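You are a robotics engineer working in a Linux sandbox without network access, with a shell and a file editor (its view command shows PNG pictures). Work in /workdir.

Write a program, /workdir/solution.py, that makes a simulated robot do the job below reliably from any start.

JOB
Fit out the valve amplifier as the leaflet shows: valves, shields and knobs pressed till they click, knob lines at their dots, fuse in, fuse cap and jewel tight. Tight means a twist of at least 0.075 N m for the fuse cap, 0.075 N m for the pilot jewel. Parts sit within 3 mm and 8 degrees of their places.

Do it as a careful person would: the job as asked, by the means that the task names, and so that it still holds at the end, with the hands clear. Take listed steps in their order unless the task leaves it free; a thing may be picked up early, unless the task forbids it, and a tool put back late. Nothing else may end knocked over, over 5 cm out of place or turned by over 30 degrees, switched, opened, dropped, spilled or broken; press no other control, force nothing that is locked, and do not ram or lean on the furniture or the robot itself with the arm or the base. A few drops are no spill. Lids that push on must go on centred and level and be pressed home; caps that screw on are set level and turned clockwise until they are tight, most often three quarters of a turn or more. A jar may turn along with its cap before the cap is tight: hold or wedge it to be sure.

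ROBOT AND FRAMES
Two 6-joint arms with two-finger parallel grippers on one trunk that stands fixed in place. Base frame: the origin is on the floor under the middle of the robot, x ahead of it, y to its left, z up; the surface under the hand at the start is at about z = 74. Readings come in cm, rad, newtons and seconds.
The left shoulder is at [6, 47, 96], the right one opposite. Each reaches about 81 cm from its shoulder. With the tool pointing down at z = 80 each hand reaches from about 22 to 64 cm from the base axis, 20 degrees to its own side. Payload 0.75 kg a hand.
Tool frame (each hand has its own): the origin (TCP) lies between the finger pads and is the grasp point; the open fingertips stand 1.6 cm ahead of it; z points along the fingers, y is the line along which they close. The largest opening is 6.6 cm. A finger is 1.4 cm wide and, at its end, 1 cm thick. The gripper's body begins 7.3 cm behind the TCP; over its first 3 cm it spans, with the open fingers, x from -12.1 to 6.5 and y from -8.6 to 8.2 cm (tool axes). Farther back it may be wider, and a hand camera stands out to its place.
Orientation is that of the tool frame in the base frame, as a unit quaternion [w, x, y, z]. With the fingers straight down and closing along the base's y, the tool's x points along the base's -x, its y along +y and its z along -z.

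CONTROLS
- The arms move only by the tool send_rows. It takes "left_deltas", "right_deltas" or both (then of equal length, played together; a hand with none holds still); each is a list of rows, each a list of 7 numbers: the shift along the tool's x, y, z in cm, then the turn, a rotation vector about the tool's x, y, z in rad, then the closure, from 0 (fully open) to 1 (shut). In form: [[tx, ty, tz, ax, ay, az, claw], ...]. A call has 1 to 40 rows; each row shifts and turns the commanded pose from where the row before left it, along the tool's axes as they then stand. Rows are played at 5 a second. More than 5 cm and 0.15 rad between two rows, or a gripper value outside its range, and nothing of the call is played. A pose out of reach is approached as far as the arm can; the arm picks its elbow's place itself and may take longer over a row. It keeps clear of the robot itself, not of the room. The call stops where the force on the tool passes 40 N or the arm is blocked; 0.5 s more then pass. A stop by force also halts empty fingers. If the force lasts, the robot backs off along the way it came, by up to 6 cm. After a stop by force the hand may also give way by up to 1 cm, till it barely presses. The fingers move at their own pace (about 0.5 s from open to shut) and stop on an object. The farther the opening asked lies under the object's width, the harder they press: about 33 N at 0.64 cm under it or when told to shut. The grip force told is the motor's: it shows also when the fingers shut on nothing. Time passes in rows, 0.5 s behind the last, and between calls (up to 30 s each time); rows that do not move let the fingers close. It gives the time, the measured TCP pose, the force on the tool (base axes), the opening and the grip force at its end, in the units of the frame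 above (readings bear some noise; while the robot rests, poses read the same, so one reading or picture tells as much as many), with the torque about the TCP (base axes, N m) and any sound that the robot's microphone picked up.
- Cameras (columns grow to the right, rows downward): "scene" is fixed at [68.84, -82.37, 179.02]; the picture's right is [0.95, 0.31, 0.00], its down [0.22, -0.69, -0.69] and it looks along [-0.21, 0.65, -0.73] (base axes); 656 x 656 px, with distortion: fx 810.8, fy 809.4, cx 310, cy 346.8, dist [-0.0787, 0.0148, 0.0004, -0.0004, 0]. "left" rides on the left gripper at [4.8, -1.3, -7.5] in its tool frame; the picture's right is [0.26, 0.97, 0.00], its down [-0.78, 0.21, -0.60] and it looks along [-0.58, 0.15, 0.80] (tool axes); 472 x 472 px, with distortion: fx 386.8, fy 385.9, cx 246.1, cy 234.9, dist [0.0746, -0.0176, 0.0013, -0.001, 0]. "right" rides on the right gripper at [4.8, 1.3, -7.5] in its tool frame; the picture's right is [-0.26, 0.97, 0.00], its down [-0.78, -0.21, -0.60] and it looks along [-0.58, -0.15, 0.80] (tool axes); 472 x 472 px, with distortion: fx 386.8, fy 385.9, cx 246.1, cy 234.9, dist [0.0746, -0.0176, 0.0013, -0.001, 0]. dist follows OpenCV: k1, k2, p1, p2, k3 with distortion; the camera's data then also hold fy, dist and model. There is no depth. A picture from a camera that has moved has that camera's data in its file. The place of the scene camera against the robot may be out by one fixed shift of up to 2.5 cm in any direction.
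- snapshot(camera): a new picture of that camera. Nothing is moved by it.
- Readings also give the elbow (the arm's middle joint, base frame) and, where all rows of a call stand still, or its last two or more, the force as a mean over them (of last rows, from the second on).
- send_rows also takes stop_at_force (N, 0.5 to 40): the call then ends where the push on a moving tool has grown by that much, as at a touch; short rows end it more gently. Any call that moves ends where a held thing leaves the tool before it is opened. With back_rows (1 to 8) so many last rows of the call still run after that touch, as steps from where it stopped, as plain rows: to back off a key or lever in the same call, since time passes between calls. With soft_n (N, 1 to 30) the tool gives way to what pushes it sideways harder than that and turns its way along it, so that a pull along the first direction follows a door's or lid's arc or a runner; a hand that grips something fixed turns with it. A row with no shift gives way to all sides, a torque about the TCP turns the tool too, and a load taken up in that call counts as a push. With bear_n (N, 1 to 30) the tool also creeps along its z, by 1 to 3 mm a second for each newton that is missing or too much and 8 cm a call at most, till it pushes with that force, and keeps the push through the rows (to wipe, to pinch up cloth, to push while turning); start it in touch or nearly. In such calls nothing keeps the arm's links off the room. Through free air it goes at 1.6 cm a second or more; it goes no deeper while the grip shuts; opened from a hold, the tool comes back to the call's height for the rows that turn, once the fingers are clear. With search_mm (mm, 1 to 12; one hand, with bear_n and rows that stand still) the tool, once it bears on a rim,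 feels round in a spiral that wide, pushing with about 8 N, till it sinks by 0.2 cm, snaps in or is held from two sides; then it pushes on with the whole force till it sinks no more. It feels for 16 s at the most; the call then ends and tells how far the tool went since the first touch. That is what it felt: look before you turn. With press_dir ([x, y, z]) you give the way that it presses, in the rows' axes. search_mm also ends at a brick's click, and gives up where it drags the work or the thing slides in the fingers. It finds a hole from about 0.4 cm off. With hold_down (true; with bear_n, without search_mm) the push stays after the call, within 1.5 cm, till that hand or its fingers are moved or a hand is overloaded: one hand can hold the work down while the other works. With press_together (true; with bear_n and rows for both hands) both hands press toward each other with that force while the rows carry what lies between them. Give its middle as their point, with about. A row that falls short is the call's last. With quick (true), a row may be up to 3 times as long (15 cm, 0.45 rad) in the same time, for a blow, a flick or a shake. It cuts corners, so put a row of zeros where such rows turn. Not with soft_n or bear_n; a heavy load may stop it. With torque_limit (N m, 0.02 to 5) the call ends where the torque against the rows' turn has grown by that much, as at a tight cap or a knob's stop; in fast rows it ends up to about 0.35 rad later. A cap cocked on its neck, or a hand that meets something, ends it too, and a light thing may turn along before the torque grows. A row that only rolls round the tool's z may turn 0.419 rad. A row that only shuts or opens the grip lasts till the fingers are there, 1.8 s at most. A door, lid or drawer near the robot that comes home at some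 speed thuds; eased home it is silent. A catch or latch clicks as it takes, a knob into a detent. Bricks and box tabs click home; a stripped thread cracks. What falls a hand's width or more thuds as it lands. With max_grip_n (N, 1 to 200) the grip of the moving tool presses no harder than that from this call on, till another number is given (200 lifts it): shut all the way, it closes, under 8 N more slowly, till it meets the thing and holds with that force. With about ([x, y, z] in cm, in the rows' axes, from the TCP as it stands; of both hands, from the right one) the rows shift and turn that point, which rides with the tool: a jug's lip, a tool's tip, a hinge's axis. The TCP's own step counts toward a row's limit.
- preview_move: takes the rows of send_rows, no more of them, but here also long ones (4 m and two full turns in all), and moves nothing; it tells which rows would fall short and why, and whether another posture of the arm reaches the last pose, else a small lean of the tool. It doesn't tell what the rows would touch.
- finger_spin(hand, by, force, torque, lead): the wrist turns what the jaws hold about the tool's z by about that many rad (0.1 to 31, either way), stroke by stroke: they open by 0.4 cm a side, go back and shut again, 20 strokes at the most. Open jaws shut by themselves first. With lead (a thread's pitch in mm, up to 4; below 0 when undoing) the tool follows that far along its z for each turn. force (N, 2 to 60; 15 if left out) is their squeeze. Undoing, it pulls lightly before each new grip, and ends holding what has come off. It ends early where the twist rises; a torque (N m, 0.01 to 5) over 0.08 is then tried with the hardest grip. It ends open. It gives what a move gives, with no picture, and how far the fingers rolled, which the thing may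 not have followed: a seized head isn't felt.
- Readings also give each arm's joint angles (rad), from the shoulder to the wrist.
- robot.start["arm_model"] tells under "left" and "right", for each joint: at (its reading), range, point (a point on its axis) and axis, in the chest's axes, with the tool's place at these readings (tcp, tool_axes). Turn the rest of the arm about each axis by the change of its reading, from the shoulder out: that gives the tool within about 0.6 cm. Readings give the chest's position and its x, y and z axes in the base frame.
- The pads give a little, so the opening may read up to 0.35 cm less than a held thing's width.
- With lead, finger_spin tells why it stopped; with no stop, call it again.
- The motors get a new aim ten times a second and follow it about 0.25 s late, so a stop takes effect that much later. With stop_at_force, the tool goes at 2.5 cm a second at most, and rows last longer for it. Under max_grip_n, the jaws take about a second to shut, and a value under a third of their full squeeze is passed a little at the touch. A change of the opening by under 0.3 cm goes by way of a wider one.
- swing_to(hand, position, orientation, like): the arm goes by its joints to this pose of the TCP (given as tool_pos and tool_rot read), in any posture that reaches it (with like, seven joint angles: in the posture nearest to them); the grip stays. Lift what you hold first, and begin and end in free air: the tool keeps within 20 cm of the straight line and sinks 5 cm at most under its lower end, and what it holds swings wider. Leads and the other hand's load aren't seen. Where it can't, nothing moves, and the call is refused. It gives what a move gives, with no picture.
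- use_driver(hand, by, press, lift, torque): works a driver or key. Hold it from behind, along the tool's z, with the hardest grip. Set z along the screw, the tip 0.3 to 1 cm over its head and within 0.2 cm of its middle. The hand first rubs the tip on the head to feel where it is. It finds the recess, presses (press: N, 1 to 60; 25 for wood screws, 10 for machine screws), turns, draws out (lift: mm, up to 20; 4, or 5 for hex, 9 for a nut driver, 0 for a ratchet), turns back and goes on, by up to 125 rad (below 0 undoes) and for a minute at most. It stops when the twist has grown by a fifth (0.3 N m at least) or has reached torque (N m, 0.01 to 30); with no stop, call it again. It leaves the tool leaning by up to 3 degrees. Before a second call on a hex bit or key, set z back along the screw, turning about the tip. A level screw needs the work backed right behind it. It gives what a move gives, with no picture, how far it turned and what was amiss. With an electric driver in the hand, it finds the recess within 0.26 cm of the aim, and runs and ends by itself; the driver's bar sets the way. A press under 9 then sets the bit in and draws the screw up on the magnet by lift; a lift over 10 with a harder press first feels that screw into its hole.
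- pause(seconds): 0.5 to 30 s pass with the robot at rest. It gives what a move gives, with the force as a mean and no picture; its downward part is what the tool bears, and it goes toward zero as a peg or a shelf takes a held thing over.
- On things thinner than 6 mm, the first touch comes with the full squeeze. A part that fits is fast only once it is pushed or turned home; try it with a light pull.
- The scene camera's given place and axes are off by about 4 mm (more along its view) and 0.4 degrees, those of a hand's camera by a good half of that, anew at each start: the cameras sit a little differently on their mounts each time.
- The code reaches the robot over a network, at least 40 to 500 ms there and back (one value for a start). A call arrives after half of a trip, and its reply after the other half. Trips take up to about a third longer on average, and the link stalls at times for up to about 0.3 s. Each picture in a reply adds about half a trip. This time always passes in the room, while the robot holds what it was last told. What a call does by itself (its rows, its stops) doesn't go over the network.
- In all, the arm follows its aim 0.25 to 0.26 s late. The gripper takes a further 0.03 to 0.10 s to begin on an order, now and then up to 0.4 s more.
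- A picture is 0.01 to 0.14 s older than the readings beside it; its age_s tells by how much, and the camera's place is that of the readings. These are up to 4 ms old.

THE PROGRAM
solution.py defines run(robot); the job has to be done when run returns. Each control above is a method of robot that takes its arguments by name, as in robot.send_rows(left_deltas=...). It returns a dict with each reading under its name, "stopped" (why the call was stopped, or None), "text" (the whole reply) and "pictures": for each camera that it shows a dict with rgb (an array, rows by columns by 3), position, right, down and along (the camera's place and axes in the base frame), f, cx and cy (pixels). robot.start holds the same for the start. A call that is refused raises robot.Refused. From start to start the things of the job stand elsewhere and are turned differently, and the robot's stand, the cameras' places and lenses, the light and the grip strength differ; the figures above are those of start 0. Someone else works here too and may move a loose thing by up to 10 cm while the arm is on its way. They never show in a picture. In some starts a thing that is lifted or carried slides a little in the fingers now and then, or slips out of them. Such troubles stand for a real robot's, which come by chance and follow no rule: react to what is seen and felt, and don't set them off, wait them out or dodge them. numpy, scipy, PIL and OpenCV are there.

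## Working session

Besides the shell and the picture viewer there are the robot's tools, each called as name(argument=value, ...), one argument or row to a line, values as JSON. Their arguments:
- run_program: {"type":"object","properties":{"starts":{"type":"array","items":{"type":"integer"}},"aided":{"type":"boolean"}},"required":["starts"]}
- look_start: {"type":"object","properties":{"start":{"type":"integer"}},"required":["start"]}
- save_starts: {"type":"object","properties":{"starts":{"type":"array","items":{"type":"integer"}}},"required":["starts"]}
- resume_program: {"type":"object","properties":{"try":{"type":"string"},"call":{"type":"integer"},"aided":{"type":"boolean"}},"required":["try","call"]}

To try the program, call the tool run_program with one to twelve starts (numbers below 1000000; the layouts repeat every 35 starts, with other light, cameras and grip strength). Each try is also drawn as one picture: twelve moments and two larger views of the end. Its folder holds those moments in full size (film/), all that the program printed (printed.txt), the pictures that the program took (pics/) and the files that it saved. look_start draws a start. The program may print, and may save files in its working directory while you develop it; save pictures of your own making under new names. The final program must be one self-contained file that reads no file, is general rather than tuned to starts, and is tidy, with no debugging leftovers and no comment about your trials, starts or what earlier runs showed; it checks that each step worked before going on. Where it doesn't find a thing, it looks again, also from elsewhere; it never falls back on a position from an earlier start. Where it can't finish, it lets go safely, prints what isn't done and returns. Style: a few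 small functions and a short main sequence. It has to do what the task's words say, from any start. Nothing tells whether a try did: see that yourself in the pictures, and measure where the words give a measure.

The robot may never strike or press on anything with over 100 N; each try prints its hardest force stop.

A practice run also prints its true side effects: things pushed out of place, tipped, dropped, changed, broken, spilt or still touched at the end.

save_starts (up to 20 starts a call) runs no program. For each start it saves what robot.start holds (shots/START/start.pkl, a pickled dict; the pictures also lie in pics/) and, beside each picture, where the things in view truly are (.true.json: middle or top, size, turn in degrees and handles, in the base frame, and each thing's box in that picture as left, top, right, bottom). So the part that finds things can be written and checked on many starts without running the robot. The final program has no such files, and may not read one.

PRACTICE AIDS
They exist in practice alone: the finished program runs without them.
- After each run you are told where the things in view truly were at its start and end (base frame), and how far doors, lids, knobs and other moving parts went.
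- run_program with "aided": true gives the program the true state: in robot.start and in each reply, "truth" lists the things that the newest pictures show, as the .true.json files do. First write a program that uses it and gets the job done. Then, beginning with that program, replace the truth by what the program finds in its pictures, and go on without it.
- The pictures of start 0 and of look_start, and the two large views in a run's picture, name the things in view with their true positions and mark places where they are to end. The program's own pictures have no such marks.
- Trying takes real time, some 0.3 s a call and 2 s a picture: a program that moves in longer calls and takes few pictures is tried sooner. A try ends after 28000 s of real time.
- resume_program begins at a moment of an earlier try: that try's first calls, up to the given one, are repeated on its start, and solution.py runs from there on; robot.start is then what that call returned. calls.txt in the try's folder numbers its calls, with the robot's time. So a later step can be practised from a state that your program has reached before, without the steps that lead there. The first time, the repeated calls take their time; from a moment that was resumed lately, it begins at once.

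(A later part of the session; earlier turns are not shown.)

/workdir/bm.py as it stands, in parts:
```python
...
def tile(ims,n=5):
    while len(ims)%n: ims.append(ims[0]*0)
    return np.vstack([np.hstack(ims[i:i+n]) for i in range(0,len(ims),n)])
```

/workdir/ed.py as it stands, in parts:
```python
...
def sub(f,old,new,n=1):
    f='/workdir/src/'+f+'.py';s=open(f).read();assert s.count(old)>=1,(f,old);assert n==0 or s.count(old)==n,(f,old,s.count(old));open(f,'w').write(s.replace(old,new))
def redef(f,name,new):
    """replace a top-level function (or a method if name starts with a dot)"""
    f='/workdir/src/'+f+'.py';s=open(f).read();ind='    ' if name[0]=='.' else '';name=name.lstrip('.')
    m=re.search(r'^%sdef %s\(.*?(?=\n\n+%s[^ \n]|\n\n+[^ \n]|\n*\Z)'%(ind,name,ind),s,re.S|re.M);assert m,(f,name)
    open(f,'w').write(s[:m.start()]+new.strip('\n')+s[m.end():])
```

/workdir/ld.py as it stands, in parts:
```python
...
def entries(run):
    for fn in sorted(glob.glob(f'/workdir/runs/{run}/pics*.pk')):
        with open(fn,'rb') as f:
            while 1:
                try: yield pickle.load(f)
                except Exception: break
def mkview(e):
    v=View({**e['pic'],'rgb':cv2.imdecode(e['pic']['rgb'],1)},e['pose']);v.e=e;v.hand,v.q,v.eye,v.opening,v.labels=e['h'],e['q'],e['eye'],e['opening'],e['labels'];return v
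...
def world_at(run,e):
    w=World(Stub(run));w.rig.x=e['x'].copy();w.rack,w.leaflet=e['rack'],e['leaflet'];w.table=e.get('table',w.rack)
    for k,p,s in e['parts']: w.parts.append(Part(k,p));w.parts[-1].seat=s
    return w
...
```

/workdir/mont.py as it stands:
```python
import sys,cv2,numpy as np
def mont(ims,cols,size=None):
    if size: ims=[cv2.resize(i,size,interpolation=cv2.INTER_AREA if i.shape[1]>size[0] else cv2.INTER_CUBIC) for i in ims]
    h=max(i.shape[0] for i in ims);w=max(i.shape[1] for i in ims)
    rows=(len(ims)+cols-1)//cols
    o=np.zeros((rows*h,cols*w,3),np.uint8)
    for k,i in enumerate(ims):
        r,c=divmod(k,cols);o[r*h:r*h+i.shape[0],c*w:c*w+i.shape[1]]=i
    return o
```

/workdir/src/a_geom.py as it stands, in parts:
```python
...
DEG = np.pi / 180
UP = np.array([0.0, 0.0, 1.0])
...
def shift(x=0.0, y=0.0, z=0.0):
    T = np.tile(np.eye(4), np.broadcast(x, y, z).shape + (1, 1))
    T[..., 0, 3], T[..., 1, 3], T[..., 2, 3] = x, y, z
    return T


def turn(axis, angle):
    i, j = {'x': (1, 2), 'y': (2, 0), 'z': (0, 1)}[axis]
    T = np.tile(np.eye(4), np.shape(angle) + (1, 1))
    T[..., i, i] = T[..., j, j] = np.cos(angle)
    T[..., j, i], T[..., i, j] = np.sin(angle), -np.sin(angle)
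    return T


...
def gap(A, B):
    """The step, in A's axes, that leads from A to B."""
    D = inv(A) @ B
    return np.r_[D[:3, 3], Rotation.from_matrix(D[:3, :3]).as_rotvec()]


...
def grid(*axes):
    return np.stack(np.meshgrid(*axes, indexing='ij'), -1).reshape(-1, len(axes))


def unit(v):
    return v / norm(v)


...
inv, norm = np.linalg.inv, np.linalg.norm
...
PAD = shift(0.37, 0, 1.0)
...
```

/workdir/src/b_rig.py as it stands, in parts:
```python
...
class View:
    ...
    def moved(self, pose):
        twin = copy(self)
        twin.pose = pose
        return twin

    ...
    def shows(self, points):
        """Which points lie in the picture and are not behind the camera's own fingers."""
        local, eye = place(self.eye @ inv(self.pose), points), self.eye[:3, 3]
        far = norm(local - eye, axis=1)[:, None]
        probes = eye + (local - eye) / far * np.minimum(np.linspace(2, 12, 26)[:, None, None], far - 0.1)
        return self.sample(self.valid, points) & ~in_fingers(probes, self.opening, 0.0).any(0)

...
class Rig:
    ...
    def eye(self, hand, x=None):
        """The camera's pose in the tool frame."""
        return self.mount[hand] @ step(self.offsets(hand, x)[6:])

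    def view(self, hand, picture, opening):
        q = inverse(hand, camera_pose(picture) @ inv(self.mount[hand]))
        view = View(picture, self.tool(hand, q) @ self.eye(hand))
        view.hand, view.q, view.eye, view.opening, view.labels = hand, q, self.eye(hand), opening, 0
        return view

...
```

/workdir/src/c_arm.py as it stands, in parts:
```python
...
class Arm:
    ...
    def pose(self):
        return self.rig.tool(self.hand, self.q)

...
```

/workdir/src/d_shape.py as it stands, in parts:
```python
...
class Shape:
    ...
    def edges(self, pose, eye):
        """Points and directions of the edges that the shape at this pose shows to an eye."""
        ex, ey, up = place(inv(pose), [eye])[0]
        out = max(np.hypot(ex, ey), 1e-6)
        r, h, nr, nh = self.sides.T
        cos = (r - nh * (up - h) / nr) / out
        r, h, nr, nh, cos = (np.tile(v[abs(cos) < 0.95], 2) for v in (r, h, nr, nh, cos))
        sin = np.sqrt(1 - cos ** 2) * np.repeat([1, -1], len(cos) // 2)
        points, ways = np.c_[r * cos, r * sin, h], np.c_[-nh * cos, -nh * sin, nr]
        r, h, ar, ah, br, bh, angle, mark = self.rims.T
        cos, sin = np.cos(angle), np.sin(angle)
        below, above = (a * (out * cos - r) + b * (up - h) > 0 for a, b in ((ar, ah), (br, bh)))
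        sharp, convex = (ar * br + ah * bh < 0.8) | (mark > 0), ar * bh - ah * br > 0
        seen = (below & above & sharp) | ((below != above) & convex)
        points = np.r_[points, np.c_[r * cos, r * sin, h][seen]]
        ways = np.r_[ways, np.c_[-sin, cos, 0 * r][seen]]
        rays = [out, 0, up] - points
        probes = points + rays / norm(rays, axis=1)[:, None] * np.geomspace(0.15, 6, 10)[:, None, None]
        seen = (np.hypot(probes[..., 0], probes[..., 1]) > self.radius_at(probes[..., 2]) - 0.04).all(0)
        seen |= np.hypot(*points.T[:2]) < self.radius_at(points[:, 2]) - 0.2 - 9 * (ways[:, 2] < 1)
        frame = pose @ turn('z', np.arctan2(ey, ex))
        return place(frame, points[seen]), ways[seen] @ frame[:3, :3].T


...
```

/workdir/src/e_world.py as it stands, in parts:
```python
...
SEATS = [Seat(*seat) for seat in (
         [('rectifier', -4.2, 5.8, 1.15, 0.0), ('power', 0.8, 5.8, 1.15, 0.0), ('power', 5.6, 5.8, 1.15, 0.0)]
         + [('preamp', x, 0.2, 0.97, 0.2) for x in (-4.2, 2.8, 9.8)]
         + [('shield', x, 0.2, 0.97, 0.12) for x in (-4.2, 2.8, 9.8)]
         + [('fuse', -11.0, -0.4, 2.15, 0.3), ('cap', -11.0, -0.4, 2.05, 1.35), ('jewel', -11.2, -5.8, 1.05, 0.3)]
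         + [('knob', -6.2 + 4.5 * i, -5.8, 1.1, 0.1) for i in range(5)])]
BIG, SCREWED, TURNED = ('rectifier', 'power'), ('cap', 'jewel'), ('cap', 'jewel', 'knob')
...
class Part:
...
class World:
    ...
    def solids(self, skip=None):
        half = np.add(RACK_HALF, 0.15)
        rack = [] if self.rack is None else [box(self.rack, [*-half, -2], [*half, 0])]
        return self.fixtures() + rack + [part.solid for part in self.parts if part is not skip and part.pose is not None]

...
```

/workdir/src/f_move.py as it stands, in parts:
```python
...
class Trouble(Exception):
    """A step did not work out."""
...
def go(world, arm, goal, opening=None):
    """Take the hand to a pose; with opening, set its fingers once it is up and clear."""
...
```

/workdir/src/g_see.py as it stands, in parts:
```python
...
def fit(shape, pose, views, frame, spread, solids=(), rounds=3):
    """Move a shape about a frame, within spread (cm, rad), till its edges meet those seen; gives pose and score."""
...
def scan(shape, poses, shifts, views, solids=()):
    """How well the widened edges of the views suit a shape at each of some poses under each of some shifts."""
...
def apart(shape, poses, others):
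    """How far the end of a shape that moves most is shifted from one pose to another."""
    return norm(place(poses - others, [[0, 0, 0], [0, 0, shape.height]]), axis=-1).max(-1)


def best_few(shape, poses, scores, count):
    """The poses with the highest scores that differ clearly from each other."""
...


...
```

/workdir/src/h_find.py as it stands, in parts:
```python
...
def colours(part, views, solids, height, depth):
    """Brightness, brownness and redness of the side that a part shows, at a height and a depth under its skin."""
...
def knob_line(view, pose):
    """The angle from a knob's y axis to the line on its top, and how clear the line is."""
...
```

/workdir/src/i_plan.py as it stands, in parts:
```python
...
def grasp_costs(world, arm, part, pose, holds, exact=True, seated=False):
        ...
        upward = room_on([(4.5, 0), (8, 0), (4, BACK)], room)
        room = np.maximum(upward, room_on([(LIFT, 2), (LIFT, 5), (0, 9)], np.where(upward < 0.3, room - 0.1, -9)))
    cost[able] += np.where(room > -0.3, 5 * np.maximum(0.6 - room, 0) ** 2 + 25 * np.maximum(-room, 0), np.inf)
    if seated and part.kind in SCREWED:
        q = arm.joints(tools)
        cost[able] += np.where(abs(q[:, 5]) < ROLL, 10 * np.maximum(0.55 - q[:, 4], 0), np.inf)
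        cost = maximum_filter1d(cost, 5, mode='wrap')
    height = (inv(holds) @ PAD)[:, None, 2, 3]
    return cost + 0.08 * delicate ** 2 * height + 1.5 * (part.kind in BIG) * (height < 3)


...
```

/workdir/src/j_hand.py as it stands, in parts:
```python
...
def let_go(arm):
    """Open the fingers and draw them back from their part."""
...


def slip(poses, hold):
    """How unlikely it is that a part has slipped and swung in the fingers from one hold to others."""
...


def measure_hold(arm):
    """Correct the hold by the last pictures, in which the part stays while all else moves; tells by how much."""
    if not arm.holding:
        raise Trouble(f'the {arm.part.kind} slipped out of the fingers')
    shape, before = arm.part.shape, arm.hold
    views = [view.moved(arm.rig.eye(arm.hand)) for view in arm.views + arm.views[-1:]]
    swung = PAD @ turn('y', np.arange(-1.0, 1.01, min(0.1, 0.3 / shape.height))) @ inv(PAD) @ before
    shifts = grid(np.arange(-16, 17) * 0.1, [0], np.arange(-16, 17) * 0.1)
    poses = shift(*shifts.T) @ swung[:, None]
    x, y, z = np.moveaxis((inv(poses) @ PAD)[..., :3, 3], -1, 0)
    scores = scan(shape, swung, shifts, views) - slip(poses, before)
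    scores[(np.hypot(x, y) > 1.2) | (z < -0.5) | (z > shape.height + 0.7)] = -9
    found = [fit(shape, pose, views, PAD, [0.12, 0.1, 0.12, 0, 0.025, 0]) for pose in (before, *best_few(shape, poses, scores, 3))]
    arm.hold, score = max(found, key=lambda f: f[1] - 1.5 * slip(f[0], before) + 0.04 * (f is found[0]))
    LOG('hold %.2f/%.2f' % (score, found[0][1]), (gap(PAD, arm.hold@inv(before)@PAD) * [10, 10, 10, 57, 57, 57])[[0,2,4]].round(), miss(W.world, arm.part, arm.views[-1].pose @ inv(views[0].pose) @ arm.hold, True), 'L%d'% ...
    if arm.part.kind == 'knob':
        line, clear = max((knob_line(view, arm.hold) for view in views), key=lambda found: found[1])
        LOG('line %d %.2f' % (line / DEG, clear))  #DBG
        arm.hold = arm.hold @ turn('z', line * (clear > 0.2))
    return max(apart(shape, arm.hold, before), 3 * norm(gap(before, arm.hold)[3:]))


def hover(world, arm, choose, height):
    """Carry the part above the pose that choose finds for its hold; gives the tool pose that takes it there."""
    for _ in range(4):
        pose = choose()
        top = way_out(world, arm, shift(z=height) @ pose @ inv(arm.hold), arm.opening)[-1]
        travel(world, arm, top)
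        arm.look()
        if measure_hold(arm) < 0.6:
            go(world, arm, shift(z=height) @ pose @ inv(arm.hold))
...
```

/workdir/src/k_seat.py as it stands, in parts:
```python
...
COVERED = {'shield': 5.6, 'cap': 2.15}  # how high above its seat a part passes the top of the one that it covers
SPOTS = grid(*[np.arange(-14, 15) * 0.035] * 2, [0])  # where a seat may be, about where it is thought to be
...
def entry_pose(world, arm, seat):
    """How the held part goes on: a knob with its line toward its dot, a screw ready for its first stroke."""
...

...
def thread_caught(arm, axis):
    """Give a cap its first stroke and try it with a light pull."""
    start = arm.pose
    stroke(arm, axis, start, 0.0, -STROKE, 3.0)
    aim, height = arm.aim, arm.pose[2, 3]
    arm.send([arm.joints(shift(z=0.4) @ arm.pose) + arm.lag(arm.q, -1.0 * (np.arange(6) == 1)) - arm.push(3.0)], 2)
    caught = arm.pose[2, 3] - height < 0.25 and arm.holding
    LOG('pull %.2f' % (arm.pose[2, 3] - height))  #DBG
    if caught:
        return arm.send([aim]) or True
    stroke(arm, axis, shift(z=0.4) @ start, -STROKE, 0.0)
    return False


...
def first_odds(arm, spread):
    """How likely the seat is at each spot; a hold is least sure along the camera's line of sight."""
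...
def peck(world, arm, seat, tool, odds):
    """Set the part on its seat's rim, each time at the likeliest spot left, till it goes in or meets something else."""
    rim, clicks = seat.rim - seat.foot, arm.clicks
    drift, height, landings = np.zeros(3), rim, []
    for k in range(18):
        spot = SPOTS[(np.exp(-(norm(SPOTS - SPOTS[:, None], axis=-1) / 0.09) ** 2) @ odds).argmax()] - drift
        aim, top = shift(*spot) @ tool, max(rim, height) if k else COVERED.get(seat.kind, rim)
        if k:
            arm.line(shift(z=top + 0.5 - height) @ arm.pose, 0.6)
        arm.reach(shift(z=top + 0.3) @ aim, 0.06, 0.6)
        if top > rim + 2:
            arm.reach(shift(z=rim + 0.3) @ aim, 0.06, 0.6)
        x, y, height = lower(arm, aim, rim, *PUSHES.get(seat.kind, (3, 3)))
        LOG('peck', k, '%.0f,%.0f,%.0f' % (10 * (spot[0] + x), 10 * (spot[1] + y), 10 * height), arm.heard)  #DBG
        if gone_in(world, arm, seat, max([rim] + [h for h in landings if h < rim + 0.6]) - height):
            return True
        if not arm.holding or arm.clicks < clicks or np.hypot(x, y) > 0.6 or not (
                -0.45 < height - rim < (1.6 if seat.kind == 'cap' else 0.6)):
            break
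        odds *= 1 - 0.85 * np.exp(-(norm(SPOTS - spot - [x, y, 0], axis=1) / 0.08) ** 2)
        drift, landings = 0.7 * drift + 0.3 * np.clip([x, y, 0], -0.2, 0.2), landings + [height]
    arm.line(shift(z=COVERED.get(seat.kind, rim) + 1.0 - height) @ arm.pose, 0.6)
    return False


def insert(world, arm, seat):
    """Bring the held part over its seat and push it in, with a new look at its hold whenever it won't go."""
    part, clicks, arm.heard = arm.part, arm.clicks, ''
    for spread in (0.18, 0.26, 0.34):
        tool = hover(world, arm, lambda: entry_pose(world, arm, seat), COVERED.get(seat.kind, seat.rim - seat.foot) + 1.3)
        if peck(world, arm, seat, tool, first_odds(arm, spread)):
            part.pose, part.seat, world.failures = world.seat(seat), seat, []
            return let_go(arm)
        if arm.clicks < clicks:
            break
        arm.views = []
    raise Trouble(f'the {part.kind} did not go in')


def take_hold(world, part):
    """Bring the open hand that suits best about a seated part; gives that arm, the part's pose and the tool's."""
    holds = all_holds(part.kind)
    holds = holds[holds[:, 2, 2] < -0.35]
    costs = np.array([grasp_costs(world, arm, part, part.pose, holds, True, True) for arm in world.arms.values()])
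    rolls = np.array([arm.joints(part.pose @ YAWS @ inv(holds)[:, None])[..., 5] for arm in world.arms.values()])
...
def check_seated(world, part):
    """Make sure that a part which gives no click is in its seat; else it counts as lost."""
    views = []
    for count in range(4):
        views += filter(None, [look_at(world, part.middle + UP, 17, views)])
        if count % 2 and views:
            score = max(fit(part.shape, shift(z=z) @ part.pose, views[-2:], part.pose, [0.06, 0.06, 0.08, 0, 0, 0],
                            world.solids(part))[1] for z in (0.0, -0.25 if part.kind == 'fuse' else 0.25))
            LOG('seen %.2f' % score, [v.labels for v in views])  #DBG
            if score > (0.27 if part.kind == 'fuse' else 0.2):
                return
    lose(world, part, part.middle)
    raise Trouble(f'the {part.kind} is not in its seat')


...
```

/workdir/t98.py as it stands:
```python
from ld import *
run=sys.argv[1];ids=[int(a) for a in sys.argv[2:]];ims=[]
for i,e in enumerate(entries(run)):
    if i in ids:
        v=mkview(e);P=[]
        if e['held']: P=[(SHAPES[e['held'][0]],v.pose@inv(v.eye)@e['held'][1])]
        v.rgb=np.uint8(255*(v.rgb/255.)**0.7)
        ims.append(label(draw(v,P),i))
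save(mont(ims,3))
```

View /workdir/v/z.png

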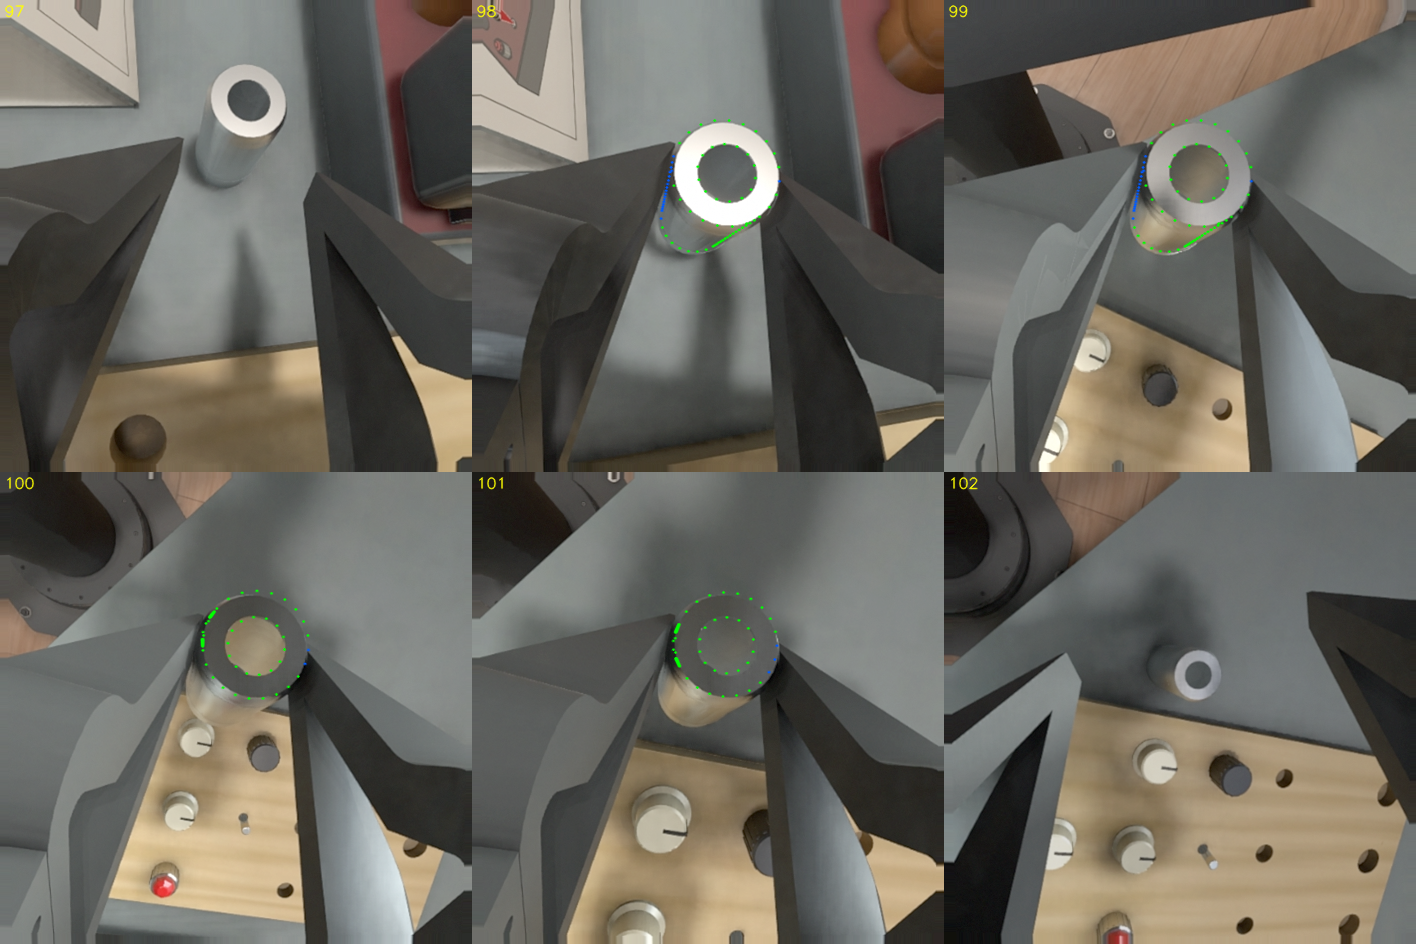

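```bash
cd /workdir && export OMP_NUM_THREADS=1 && cp -r src src_bak5 && cat ed.py && cat > t101.py <<'E'
from ld import *
def seen(w,kind,views):
    seat=[s for s in SEATS if s.kind==kind][0];part=Part(kind,w.seat(seat))
    w.parts=[p for p in w.parts if p.kind!=kind]
    return max(fit(part.shape, shift(z=z) @ part.pose, views, part.pose, [0.06, 0.06, 0.08, 0, 0, 0], w.solids(part))[1] for z in (0.0,0.25))
for run in sorted(glob.glob('runs/051*')):
    run=run[5:];E=list(entries(run));out=collections.defaultdict(list) if 0 else {}
    for i in range(1,len(E)):
        e=E[i];st={k for k,p,s in e['parts'] if s}
        if 'fuse' not in st or e['held'] or E[i-1]['held']: continue
        w=world_at(run,e)
        for kind in('cap','jewel'):
            c=w.seat([s for s in SEATS if s.kind==kind][0])[:3,3]+UP
            ok=lambda e:14<norm(e['pose'][:3,3]-c)<22 and unit(c-e['pose'][:3,3])@e['pose'][:3,2]>0.9
            if ok(e) and ok(E[i-1]):
                out.setdefault((kind,kind in st),[]).append(round(seen(w,kind,[mkview(E[i-1]),mkview(e)]),2))
    print(run,out,flush=True)
E
python t101.py
```

```text
import re
def sub(f,old,new,n=1):
    f='/workdir/src/'+f+'.py';s=open(f).read();assert s.count(old)>=1,(f,old);assert n==0 or s.count(old)==n,(f,old,s.count(old));open(f,'w').write(s.replace(old,new))
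def redef(f,name,new):
    """replace a top-level function (or a method if name starts with a dot)"""
    f='/workdir/src/'+f+'.py';s=open(f).read();ind='    ' if name[0]=='.' else '';name=name.lstrip('.')
    m=re.search(r'^%sdef %s\(.*?(?=\n\n+%s[^ \n]|\n\n+[^ \n]|\n*\Z)'%(ind,name,ind),s,re.S|re.M);assert m,(f,name)
    open(f,'w').write(s[:m.start()]+new.strip('\n')+s[m.end():])
051_start39 {('cap', False): [0.11], ('jewel', True): [0.28]}
051_start54 {('cap', False): [0.11]}
051_start56 {('cap', False): [0.11], ('jewel', False): [0.17], ('cap', True): [0.46]}
051_start57 {('cap', False): [0.1], ('jewel', True): [0.25]}
051_start58 {('cap', False): [0.15]}
051_start60 {('cap', False): [0.13], ('jewel', False): [0.18], ('jewel', True): [0.29]}
051_start61 {('cap', False): [0.1], ('jewel', False): [0.18, 0.29, 0.32, 0.31, 0.3, 0.34, 0.35, 0.27, 0.23, 0.26, 0.34, 0.29, 0.28, 0.32, 0.31, 0.29, 0.28, 0.31, 0.31, 0.33, 0.28, 0.3, 0.36, 0.3, 0.27], ('cap', True): [0.44, 0.48, 0.55, 0.5, 0.6, 0.51, 0.65, 0.55, 0.55, 0.58, 0.5, 0.56, 0.46, 0.51, 0.47, 0.52, 0.4, 0.41, 0.41, 0.39, 0.0, 0.39, 0.39, 0.4, 0.0, 0.43, 0.42]}
051_start62 {('cap', False): [0.1]}
051_start65 {('cap', False): [0.13]}
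051_start66 {('cap', False): [0.12], ('jewel', False): [0.13]}
051_start67 {('cap', False): [0.07]}
051_start69 {('cap', False): [0.11], ('jewel', True): [0.29]}
```

```bash
cd /workdir && export OMP_NUM_THREADS=1 && sed -i 's/    return max(fit(part.shape, shift(z=z) @ part.pose, views, part.pose, \[0.06, 0.06, 0.08, 0, 0, 0\], w.solids(part))\[1\] for z in (0.0,0.25))/    f=max((fit(part.shape, shift(z=z) @ part.pose, views, part.pose, [0.06, 0.06, 0.08, 0, 0, 0], w.solids(part)) for z in (0.0,0.25)),key=lambda f:f[1]);return "%.2f%+.2f(%.2f)"%(f[1],paint(part,views,w.solids(part)),part.look[kind=="jewel"])/; s/round(seen(w,kind,\[mkview(E\[i-1\]),mkview(e)\]),2)/seen(w,kind,[mkview(E[i-1]),mkview(e)])/; s/runs\/051\*/runs\/05*/' t101.py && python t101.py | tr -d "'" | cut -c1-700
```

```text
050_start35 {(cap, False): [0.14-0.15(0.74)], (jewel, True): [0.25+0.04(0.69)], (cap, True): [0.30-0.15(0.53), 0.39-0.10(0.48), 0.36-0.03(0.41), 0.29-0.15(0.53), 0.27-0.15(0.55), 0.33-0.09(0.47), 0.38+0.01(0.37), 0.34-0.01(0.39), 0.32-0.13(0.51), 0.38-0.15(0.77), 0.38-0.15(0.84), 0.38+0.04(0.32), 0.37+0.04(0.30), 0.36+0.04(0.27), 0.37+0.04(0.32), 0.34-0.10(0.48), 0.27-0.11(0.49), 0.33-0.05(0.43), 0.37+0.04(0.29), 0.36+0.04(0.31), 0.39+0.03(0.35)]}
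050_start37 {(cap, False): [0.13-0.15(0.60)], (cap, True): [0.45-0.15(0.55)]}
050_start38 {(cap, False): [0.11-0.15(0.87)], (jewel, True): [0.27+0.04(0.57)]}
050_start41 {(cap, False): [0.12-0.15(0.86)]}
050_start43 {(cap, False): [0.13-0.15(0.55)]}
050_start44 {(cap, False): [0.11-0.15(0.71)]}
050_start45 {(cap, False): [0.11-0.07(0.45)]}
050_start47 {(cap, False): [0.12-0.15(0.79)]}
050_start48 {(cap, False): [0.12-0.15(0.59)]}
050_start50 {(cap, False): [0.10-0.15(0.69)]}
050_start52 {(cap, False): [0.12-0.15(0.58)], (jewel, True): [0.25+0.04(0.61)]}
050_start53 {}
051_start39 {(cap, False): [0.11-0.15(0.72)], (jewel, True): [0.28+0.04(0.52)]}
051_start54 {(cap, False): [0.11-0.15(0.57)]}
051_start56 {(cap, False): [0.11-0.15(0.78)], (jewel, False): [0.17-0.02(0.13)], (cap, True): [0.46-0.00(0.38)]}
051_start57 {(cap, False): [0.10-0.15(0.70)], (jewel, True): [0.25+0.04(0.63)]}
051_start58 {(cap, False): [0.15-0.15(0.91)]}
051_start60 {(cap, False): [0.13-0.15(1.04)], (jewel, False): [0.18-0.01(0.14)], (jewel, True): [0.29+0.04(0.66)]}
051_start61 {(cap, False): [0.10-0.12(0.50)], (jewel, False): [0.18+0.04(0.23), 0.29+0.04(0.49), 0.32+0.04(0.58), 0.31+0.04(0.38), 0.30+0.04(0.44), 0.34+0.04(0.47), 0.35+0.04(0.40), 0.27+0.04(0.35), 0.23+0.04(0.46), 0.26+0.04(0.58), 0.34+0.04(0.50), 0.29+0.04(0.59), 0.28+0.04(0.63), 0.32+0.04(0.53), 0.31+0.04(0.44), 0.29+0.04(0.43), 0.28+0.04(0.58), 0.31+0.04(0.60), 0.31+0.04(0.62), 0.33+0.04(0.52), 0.28+0.04(0.58), 0.30+0.04(0.60), 0.36+0.04(0.53), 0.30+0.04(0.38), 0.27+0.04(0.47)], (cap, True): [0.44+0.04(0.26), 0.48+0.04(0.27), 0.55-0.04(0.42), 0.50-0.11(0.49), 0.60+0.04(0.27), 0.51+0.04(0.32), 0.65-0.01(0.39), 0.55-0.03(0.41), 0.55-0.13(0.51), 0.58+0.02(0.36), 0.50+0.00(0.38), 0.56+0.01(
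051_start62 {(cap, False): [0.10-0.15(0.65)]}
051_start65 {(cap, False): [0.13-0.15(0.91)]}
051_start66 {(cap, False): [0.12-0.15(0.76)], (jewel, False): [0.13+0.01(0.16)]}
051_start67 {(cap, False): [0.07-0.15(0.67)]}
051_start69 {(cap, False): [0.11+0.04(0.32)], (jewel, True): [0.29+0.04(0.55)]}
```

```bash
cd /workdir && export OMP_NUM_THREADS=1 && cat > p1.py <<'E'
from ed import *
sub('k_seat',"caught = arm.pose[2, 3] - height < 0.25 and arm.holding","caught = arm.pose[2, 3] - height < 0.42 and arm.holding")
redef('k_seat','insert','''
def insert(world, arm, seat):
    """Bring the held part over its seat and push it in, with a new look at its hold whenever it won't go."""
    part, clicks, arm.heard = arm.part, arm.clicks, ''
    clear = COVERED.get(seat.kind, seat.rim - seat.foot)
    for spread in (0.18, 0.26, 0.34):
        tool = hover(world, arm, lambda: entry_pose(world, arm, seat), clear + 1.3)
        if peck(world, arm, seat, tool, first_odds(arm, spread)):
            part.pose, part.seat, world.failures = world.seat(seat), seat, []
            return let_go(arm)
        arm.line(shift(z=clear + 1.0 + arm.miss(tool)[2]) @ arm.pose, 0.6)
        if seat.kind in SCREWED and not (arm.holding and -arm.miss(tool)[2] > clear + 0.25):
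            part.pose, part.seat = world.seat(seat), seat
            raise Trouble(f'the {part.kind} stayed behind, perhaps on its thread')
        if arm.clicks < clicks:
            break
        arm.views = []
    raise Trouble(f'the {part.kind} did not go in')
''')
sub('k_seat',"""    arm.line(shift(z=COVERED.get(seat.kind, rim) + 1.0 - height) @ arm.pose, 0.6)
    return False""","    return False")
sub('k_seat',"""    rim, clicks = seat.rim - seat.foot, arm.clicks
""","""    rim, clicks = seat.rim - seat.foot, arm.clicks
    scale = 1.8 if seat.kind in BIG else 1.0  # a wide chamfer allows wide steps
""")
sub('k_seat',"spot = SPOTS[(np.exp","spot = scale * SPOTS[(np.exp")
sub('k_seat',"odds *= 1 - 0.85 * np.exp(-(norm(SPOTS - spot - [x, y, 0], axis=1) / 0.08) ** 2)","odds *= 1 - 0.85 * np.exp(-(norm(SPOTS - (spot + [x, y, 0]) / scale, axis=1) / 0.08) ** 2)")
sub('k_seat',"""            LOG('seen %.2f' % score, [v.labels for v in views])  #DBG
            if score > (0.27 if part.kind == 'fuse' else 0.2):
""","""            if part.kind == 'jewel':
                score += 0.3 * colours(part, views[-2:], world.solids(part), 1.7, 0.7)[2]
            LOG('seen %.2f' % score, [v.labels for v in views])  #DBG
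            if score > {'fuse': 0.27, 'cap': 0.21, 'jewel': 0.31}[part.kind]:
""")
redef('j_hand','measure_hold','''
def measure_hold(arm):
    """Correct the hold by the last pictures, in which the part stays while all else moves; tells by how much."""
    if not arm.holding:
        raise Trouble(f'the {arm.part.kind} slipped out of the fingers')
    shape, before = arm.part.shape, arm.hold
    views = [view.moved(arm.rig.eye(arm.hand)) for view in arm.views + arm.views[-1:]]

    def shown(pose):
        """A pose that hides the part's fainter edges matches well too easily, so each counts by the edges it shows."""
        counts = [len(shape.edges(T, views[0].pose[:3, 3])[0]) for T in (pose, before)]
        return min(counts[0] / counts[1], 1.0)

    swung = PAD @ turn('y', np.arange(-1.0, 1.01, min(0.1, 0.3 / shape.height))) @ inv(PAD) @ before
    shifts = grid(np.arange(-16, 17) * 0.1, [0], np.arange(-16, 17) * 0.1)
    poses = shift(*shifts.T) @ swung[:, None]
    x, y, z = np.moveaxis((inv(poses) @ PAD)[..., :3, 3], -1, 0)
    scores = scan(shape, swung, shifts, views) * [[shown(pose)] for pose in swung] - slip(poses, before)
    scores[(np.hypot(x, y) > 1.2) | (z < -0.5) | (z > shape.height + 0.7)] = -9
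    found = [fit(shape, pose, views, PAD, [0.12, 0.1, 0.12, 0, 0.025, 0]) for pose in (before, *best_few(shape, poses, scores, 3))]
    merits = [(score - 0.1) * shown(pose) - 1.5 * slip(pose, before) for pose, score in found]
    merits[0] += 0.04
    arm.hold = found[np.argmax(merits)][0]
    LOG('hold %.2f/%.2f' % (found[np.argmax(merits)][1], found[0][1]), (gap(PAD, arm.hold@inv(before)@PAD) * [10, 10, 10, 57, 57, 57])[[0,2,4]].round(), miss(W.world, arm.part, arm.views[-1].pose @ inv(views[0].pose) @ arm.hold, True), 'L%d'%arm.views[-1].labels)  #DBG
    if arm.part.kind == 'knob':
        line, clear = max((knob_line(view, arm.hold) for view in views), key=lambda found: found[1])
        LOG('line %d %.2f' % (line / DEG, clear))  #DBG
        arm.hold = arm.hold @ turn('z', line * (clear > 0.2))
    return max(apart(shape, arm.hold, before), 3 * norm(gap(before, arm.hold)[3:]))
''')
sub('i_plan',"""    return cost + 0.08 * delicate ** 2 * height + 1.5 * (part.kind in BIG) * (height < 3)""",
"""    end_on = abs(holds[:, None, :3, 2] @ unit(arm.rig.eye(arm.hand)[:3, 3])) > 0.95  # the camera can't tell its lean
    return cost + 0.08 * delicate ** 2 * height + 1.5 * (part.kind in BIG) * (height < 3) + 2 * (part.kind == 'shield') * end_on""")
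E
python p1.py && cat > t102.py <<'E'
from ld import *
import types
LOGS=[]
def LOG(*a): LOGS.append(a)
def miss(*a): return ''
W=types.SimpleNamespace(world=None)
kinds=sys.argv[1].split(',');n=0
for run in sys.argv[2:]:
    run=run.split('/')[-1];E=list(entries(run));views=[];w=world_at(run,E[0])
    for i,e in enumerate(E[:-1]):
        if not e['held'] or e['held'][0] not in kinds: views=[];continue
        views=views[-2:]+[e]
        if len(views)<2: continue
        nx=E[i+1];w.rig.x=e['x'].copy();arm=w.arms[e['h']];k,hold=e['held']
        arm.part=Part(k,None);arm.hold=hold;arm.opening=e['opening'];arm.views=[mkview(v) for v in views]
        if not arm.holding: continue
        LOGS.clear();measure_hold(arm);n+=1
        d=(gap(PAD,arm.hold@inv(hold)@PAD)*[10,10,10,57,57,57])[[0,2,4]].round()
        old=(gap(PAD,nx['held'][1]@inv(hold)@PAD)*[10,10,10,57,57,57])[[0,2,4]].round() if nx['held'] and nx['h']==e['h'] else None
        if abs(d-(0 if old is None else old)).max()>2.5: print(run,i,k,'new',d,LOGS[0][0],'old',old,flush=True)
print(n)
E
(python t102.py shield runs/050* > o1.txt 2>&1 &  python t102.py shield runs/051* > o2.txt 2>&1; wait); cat o1.txt o2.txt
```

```text
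Traceback (most recent call last):
  File "/workdir/t102.py", line 17, in <module>
    LOGS.clear();measure_hold(arm);n+=1
                 ~~~~~~~~~~~~^^^^^
  File "/workdir/src/j_hand.py", line 134, in measure_hold
    LOG('hold %.2f/%.2f' % (found[np.argmax(merits)][1], found[0][1]), (gap(PAD, arm.hold@inv(before)@PAD) * [10, 10, 10, 57, 57, 57])[[0,2,4]].round(), miss(W.world, arm.part, arm.views[-1].pose @ inv(views[0].pose) @ arm.hold, True), 'L%d'%arm.views[-1].labels)  #DBG
                                                                                                                                                         ^^^^
NameError: name 'miss' is not defined
Traceback (most recent call last):
  File "/workdir/t102.py", line 17, in <module>
    LOGS.clear();measure_hold(arm);n+=1
                 ~~~~~~~~~~~~^^^^^
  File "/workdir/src/j_hand.py", line 134, in measure_hold
    LOG('hold %.2f/%.2f' % (found[np.argmax(merits)][1], found[0][1]), (gap(PAD, arm.hold@inv(before)@PAD) * [10, 10, 10, 57, 57, 57])[[0,2,4]].round(), miss(W.world, arm.part, arm.views[-1].pose @ inv(views[0].pose) @ arm.hold, True), 'L%d'%arm.views[-1].labels)  #DBG
                                                                                                                                                         ^^^^
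NameError: name 'miss' is not defined
```

```bash
cd /workdir && export OMP_NUM_THREADS=1 && sed -i 's/^kinds=sys/import ld;ld.LOG,ld.miss,ld.W=LOG,miss,W\nkinds=sys/' t102.py && (python t102.py shield runs/050* > o1.txt 2>&1 &  python t102.py shield runs/051* > o2.txt 2>&1; wait); cat o1.txt o2.txt
```

```text
050_start38 87 shield new [-1.  1. -0.] hold 0.18/0.18 old [-3. -8. -8.]
119
051_start54 84 shield new [-1.  1.  0.] hold 0.32/0.32 old [ 2.  9. 11.]
051_start54 87 shield new [ 1. -1.  0.] hold 0.21/0.21 old [ 0.  4. -6.]
051_start56 106 shield new [ 2. -3. -4.] hold 0.35/0.27 old None
132
```

```bash
cd /workdir && export OMP_NUM_THREADS=1 && cat > p2.py <<'E'
from ed import *
sub('d_shape',"""        r, h, nr, nh, cos = (np.tile(v[abs(cos) < 0.95], 2) for v in (r, h, nr, nh, cos))
""","""        end_on = (nh == 0) & (out ** 2 < r ** 2 + (0.17 * (up - h)) ** 2)
        r, h, nr, nh, cos = (np.tile(v[(abs(cos) < 0.95) & ~end_on], 2) for v in (r, h, nr, nh, cos))
""")
E
python p2.py;  (python t102.py shield runs/050* > o1.txt 2>&1 &  python t102.py shield runs/051* > o2.txt 2>&1; wait); cat o1.txt o2.txt; grep -B12 -A8 "hold 0.31/0.14" runs/050_start38/log.txt | cut -c1-110; python t98.py 050_start38 84 85 86 87 88 89
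```

```text
050_start38 87 shield new [-1.  1. -0.] hold 0.18/0.18 old [-3. -8. -8.]
050_start48 93 shield new [-1.  1. -1.] hold 0.47/0.47 old [ 0. -2. -1.]
119
051_start54 84 shield new [-1.  8.  3.] hold 0.44/0.31 old [ 2.  9. 11.]
051_start54 87 shield new [ 0. -0.  1.] hold 0.23/0.23 old [ 0.  4. -6.]
051_start56 106 shield new [ 2. -3. -4.] hold 0.35/0.27 old None
051_start57 99 shield new [-1.  0. -2.] hold 0.40/0.35 old [ 1.  4. 20.]
051_start57 100 shield new [-0.  1.  1.] hold 0.39/0.39 old [-2.  3. -3.]
132
[432 69s] hold 0.30/0.30 [-1.  0.  1.] e3,1,-1 t2/1 L4
[434 69s] pic 86 left [46.  2. 96.] [ 0.8  0.9  0.6 -0.1  1.1  0.3] 5 [-0.   0.2  0.  -0.3 -0.2  0.2]
[434 70s] hold 0.31/0.31 [-0.  1.  0.] e4,1,-2 t1/1 L5
[446 70s]   f 0.0 [0.4 0.7 6.6] F [ 4. -3.  7.] 
[447 70s]   f 0.0 [0.8 0.3 6.5] F [ 4. -5.  7.] 
[448 70s]   f 3.0 [ 1.3 -0.3  6.3] F [ 0. -1. 10.] 
[449 70s]   f 6.0 [ 0.5 -0.9  5.8] F [-4.  6.  9.] 
[450 70s]   f 9.0 [ 0.2 -0.7  5.6] F [ 7. -8. 15.] 
[451 70s]   f 12.0 [-3.5  2.4 -0.9] F [ 10. -11.  16.] 
[452 70s]   f 12.0 [-4.6  3.8 -8.2] F [ 12. -10.  18.] 
[453 70s] peck 0 -5,4,-8 
[457 71s] pic 87 left [46.  2. 97.] [ 0.8  0.9  0.6 -0.1  1.1  0.3] 4 [-0.2  0.3 -0.  -0.3 -0.4 -0.1]
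[457 71s] hold 0.31/0.14 [-3. -8. -8.] e2,1,-1 t8/10 L4
[457 71s] TROUBLE the hand finds no room at the shield
[458 73s] down [ 10. -19.  -2.] lean 0
[460 73s] pic 88 left [30.  5. 97.] [ 1.   0.5  1.4  0.   0.9 -0.1] 5 [-0.3  0.  -0.  -0.1 -0.1 -0.1]
[460 74s] hold 0.31/0.31 [-0.  0.  0.] e1,1,-0 t0/2 L5
[463 74s] pic 89 left [30.  5. 87.] [ 1.   0.6  1.5  0.   0.6 -0.1] 0 []
[463 75s] hold 0.32/0.32 [-0.  0.  0.] e1,0,-0 t0/2 L0
[469 75s]   f 0.0 [-0.   0.7 -0.3] F [-3.  6.  4.] 
[470 75s]   f 3.0 [ 0.7 -0.6 -0.4] F [-4.  5.  8.] 
```

View /workdir/v/z.png

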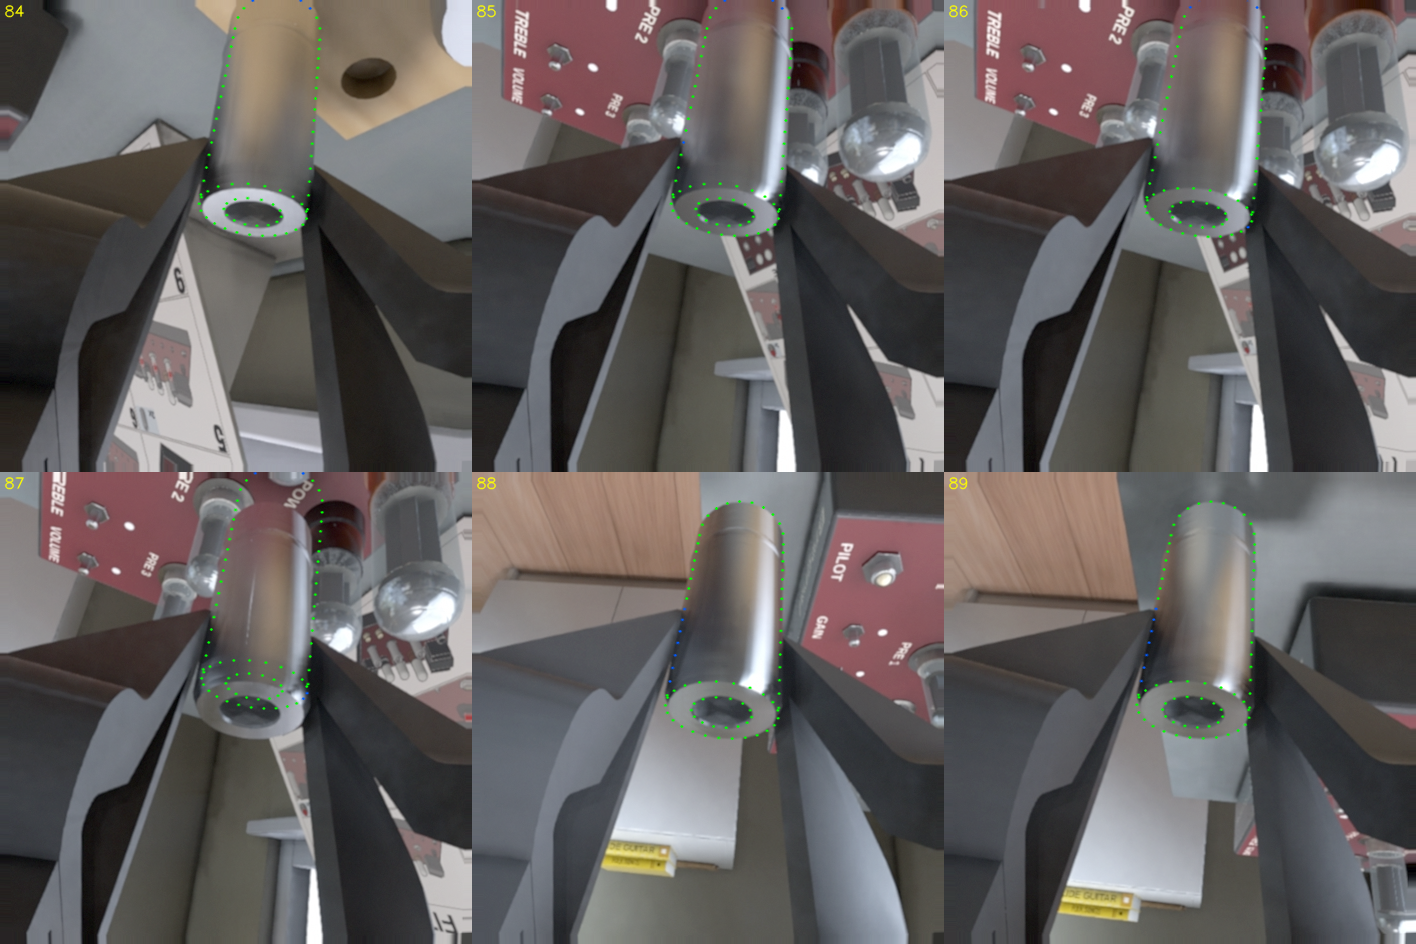

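```bash
cd /workdir && export OMP_NUM_THREADS=1 && (python t102.py rectifier,power,preamp,fuse,cap,jewel,knob runs/051_start[35]* > o1.txt 2>&1 &  python t102.py rectifier,power,preamp,fuse,cap,jewel,knob runs/051_start6[0-6]* > o2.txt 2>&1; wait); cat o1.txt o2.txt; ls -t t9*.py | head -5; grep -l find_parts t9*.py
```

```text
051_start39 172 knob new [ 2. -3.  3.] hold 0.43/0.34 old None
051_start56 179 knob new [-0. -0.  6.] hold 0.43/0.34 old None
051_start57 57 preamp new [ 1. -0.  0.] hold 0.30/0.30 old [1. 1. 3.]
183
051_start62 27 rectifier new [-0. -1. -1.] hold 0.36/0.36 old [-0. -1. -7.]
051_start66 81 power new [ 0. -0.  0.] hold 0.21/0.21 old [ 4. -3. 21.]
182
t99.py
t98.py
t97.py
t96.py
t95.py
t93.py
t97.py
```

```bash
cd /workdir && export OMP_NUM_THREADS=1 && grep -B6 -A22 "hold 0.45/0.36 \[-0. -1. -7" runs/051_start62/log.txt | cut -c1-110; cat t97.py; python t98.py 051_start62 26 27 28
```

```text
[82 48s]   f 0.0 [ 1.  -0.1 13.3] F [-11. -12.   4.] 
[83 48s]   f 3.0 [ 1.4 -0.1 13.2] F [-2. -0.  7.] 
[84 48s]   f 6.0 [ 0.7  0.4 13. ] F [ 6.  7. 12.] 
[85 48s]   f 9.0 [-7.1  4.6  5.8] F [-5. -7. 13.] 
[86 48s] peck 0 -7,5,6 
[90 48s] pic 27 right [51. -9. 96.] [ 0.8  0.8  0.9 -0.9  1.3  1.5] 0 []
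[90 49s] hold 0.45/0.36 [-0. -1. -7.] None L0
[92 49s] pic 28 right [51. -9. 97.] [ 0.8  0.8  0.9 -0.8  1.3  1.4] 2 [ 0.1  0.2  0.1 -0.3  0.1 -0.1]
[92 50s] hold 0.43/0.43 [ 0. -0.  0.] None L2
[95 51s] pic 29 right [51. -9. 92.] [ 0.8  0.9  0.9 -0.8  1.2  1.5] 4 [-0.1  0.1 -0.  -0.3  0.1 -0.4]
[95 52s] hold 0.43/0.43 [-0.  0.  0.] None L4
[102 52s]   f 0.0 [ 0.2 -0.4 12.5] F [3. 3. 3.] 
[103 52s]   f 3.0 [ 0.6 -0.3 10.5] F [1. 4. 6.] 
[104 52s]   f 3.0 [ 0.6 -0.5  9.7] F [-7. -6.  5.] 
[105 52s]   f 6.0 [ 0.3 -0.   6.7] F [13. 12. 11.] 
[106 52s]   f 6.0 [0.1 0.  6.5] F [ 6.  3. 11.] 
[107 52s] HEARD snap
[107 52s]   f 9.0 [-3.4  2.3  2.8] F [-5. -8. 14.] snap
[108 52s] peck 0 -3,2,3 snap
[110 52s] CHECKPOINT s0
[110 52s] ===== 1 power
[110 58s] route 6.3 l0/5.2>r30/4.2
[113 58s] pic 30 left [35. 29. 97.] [ 0.5  0.2  1.9  0.1  1.  -0.2] 0 []
[115 58s] pic 31 left [44. 12. 97.] [0.6 0.7 1.1 0.  1.7 1.4] 0 []
[115 58s] locate 0.41 0.1 None
[118 58s] pic 32 left [40. 24. 92.] [ 0.5  0.5  1.6  0.   1.1 -0. ] 0 []
[118 58s] sight 0.32 lead 0.00 [-0.  0.  1.] None
[122 58s] grip 2.8 skew 0 [ 1. -0.  0.] [-0.  0.  0.]
[124 58s] pic 33 left [40. 24. 90.] [ 0.5  0.5  1.6  0.   1.  -0. ] 0 []
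from ld import *
import re
for run in [d[5:] for d in sorted(glob.glob('runs/050_*'))][int(sys.argv[1])::2]:
    E=[e for i,e in zip(range(40),entries(run))];n=[i for i,e in enumerate(E) if e['parts']][0];w=world_at(run,E[n]);old=w.parts;w.parts=[];V=[mkview(e) for e in E[1:n]]
    t=time.time();find_parts(w,V,bench(w,.33));print(run,time.time()-t,dict(missing(w)),[(p.kind,round(p.score,2)) for p in w.parts if min(norm(p.middle-o.middle) for o in old)>.5])
```

View /workdir/v/z.png

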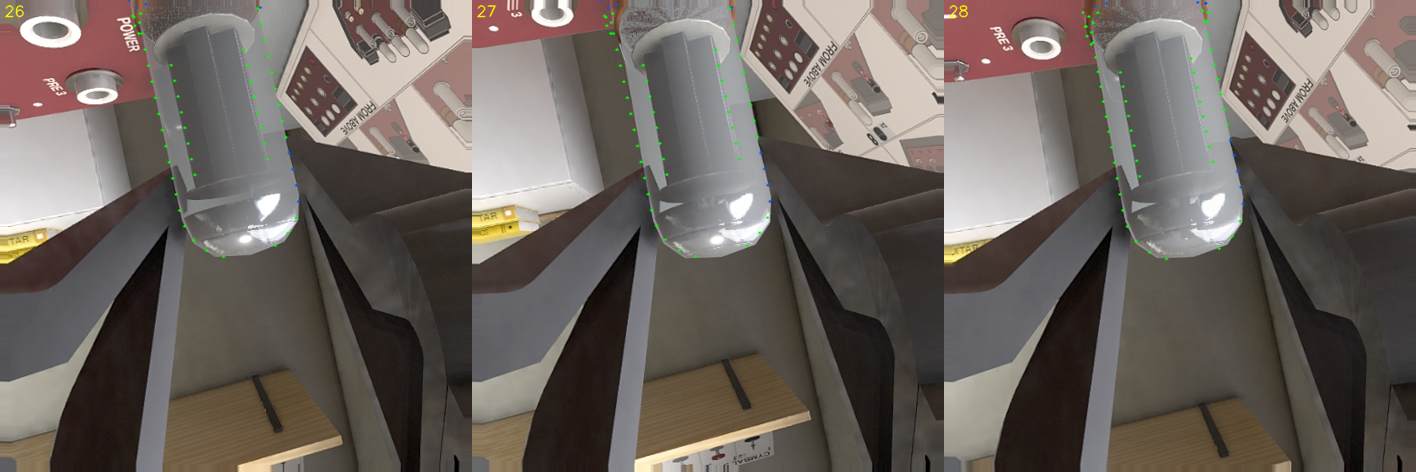

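```bash
cd /workdir && export OMP_NUM_THREADS=1 && sed -i 's/runs\/050_\*/runs\/05*/' t97.py && (python t97.py 0 > o1.txt 2>&1 & python t97.py 1 > o2.txt 2>&1; wait); cat o1.txt o2.txt | cut -c1-200
```

```text
leads [-0.2   0.01 -0.2 ] 050_start35 45.945419788360596 {} [('power', np.float64(0.27))]
leads [-0.2  -0.16  0.22] 050_start38 23.402119398117065 {} []
leads [-0.15  0.18 -0.21] 050_start43 13.739521026611328 {} []
leads [-0.26 -0.31  0.19] 050_start45 23.795717477798462 {} []
leads [-0.16 -0.2   0.22] 050_start48 13.363303184509277 {} []
leads [-0.23  0.18 -0.3 ] 050_start52 34.10491895675659 {} []
leads [ 0.18 -0.23 -0.17] 051_start39 22.040027856826782 {} []
leads [ 0.2  -0.22 -0.21] 051_start56 17.955960273742676 {} []
leads [-0.17  0.14 -0.25] 051_start58 31.055889129638672 {} []
leads [ 0.2  -0.19 -0.21] 051_start61 10.542168617248535 {} []
leads [-0.2  -0.15  0.17] 051_start65 10.055256605148315 {} []
leads [ 0.08  0.19 -0.23] 051_start67 14.328596591949463 {} []
leads [ 0.17 -0.2  -0.21] 050_start37 16.34337329864502 {} []
leads [ 0.17 -0.17 -0.22] 050_start41 10.09438681602478 {} []
leads [ 0.21  0.07 -0.2 ] 050_start44 11.760348081588745 {} []
leads [-0.22 -0.2   0.18] 050_start47 30.215912103652954 {} []
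leads [-0.23 -0.19  0.11] 050_start50 26.788750171661377 {} []
leads [-0.18 -0.13  0.16] 050_start53 43.93221426010132 {} [('power', np.float64(0.31))]
leads [-0.14  0.17 -0.23] 051_start54 23.550994396209717 {} []
leads [-0.17 -0.18  0.19] 051_start57 10.856688976287842 {} []
leads [-0.11 -0.12  0.17] 051_start60 16.55153799057007 {} []
leads [ 0.16 -0.21 -0.21] 051_start62 27.377089023590088 {} []
leads [-0.19 -0.21  0.16] 051_start66 29.58192205429077 {} []
leads [-0.21  0.14 -0.21] 051_start69 27.34081530570984 {} []
```

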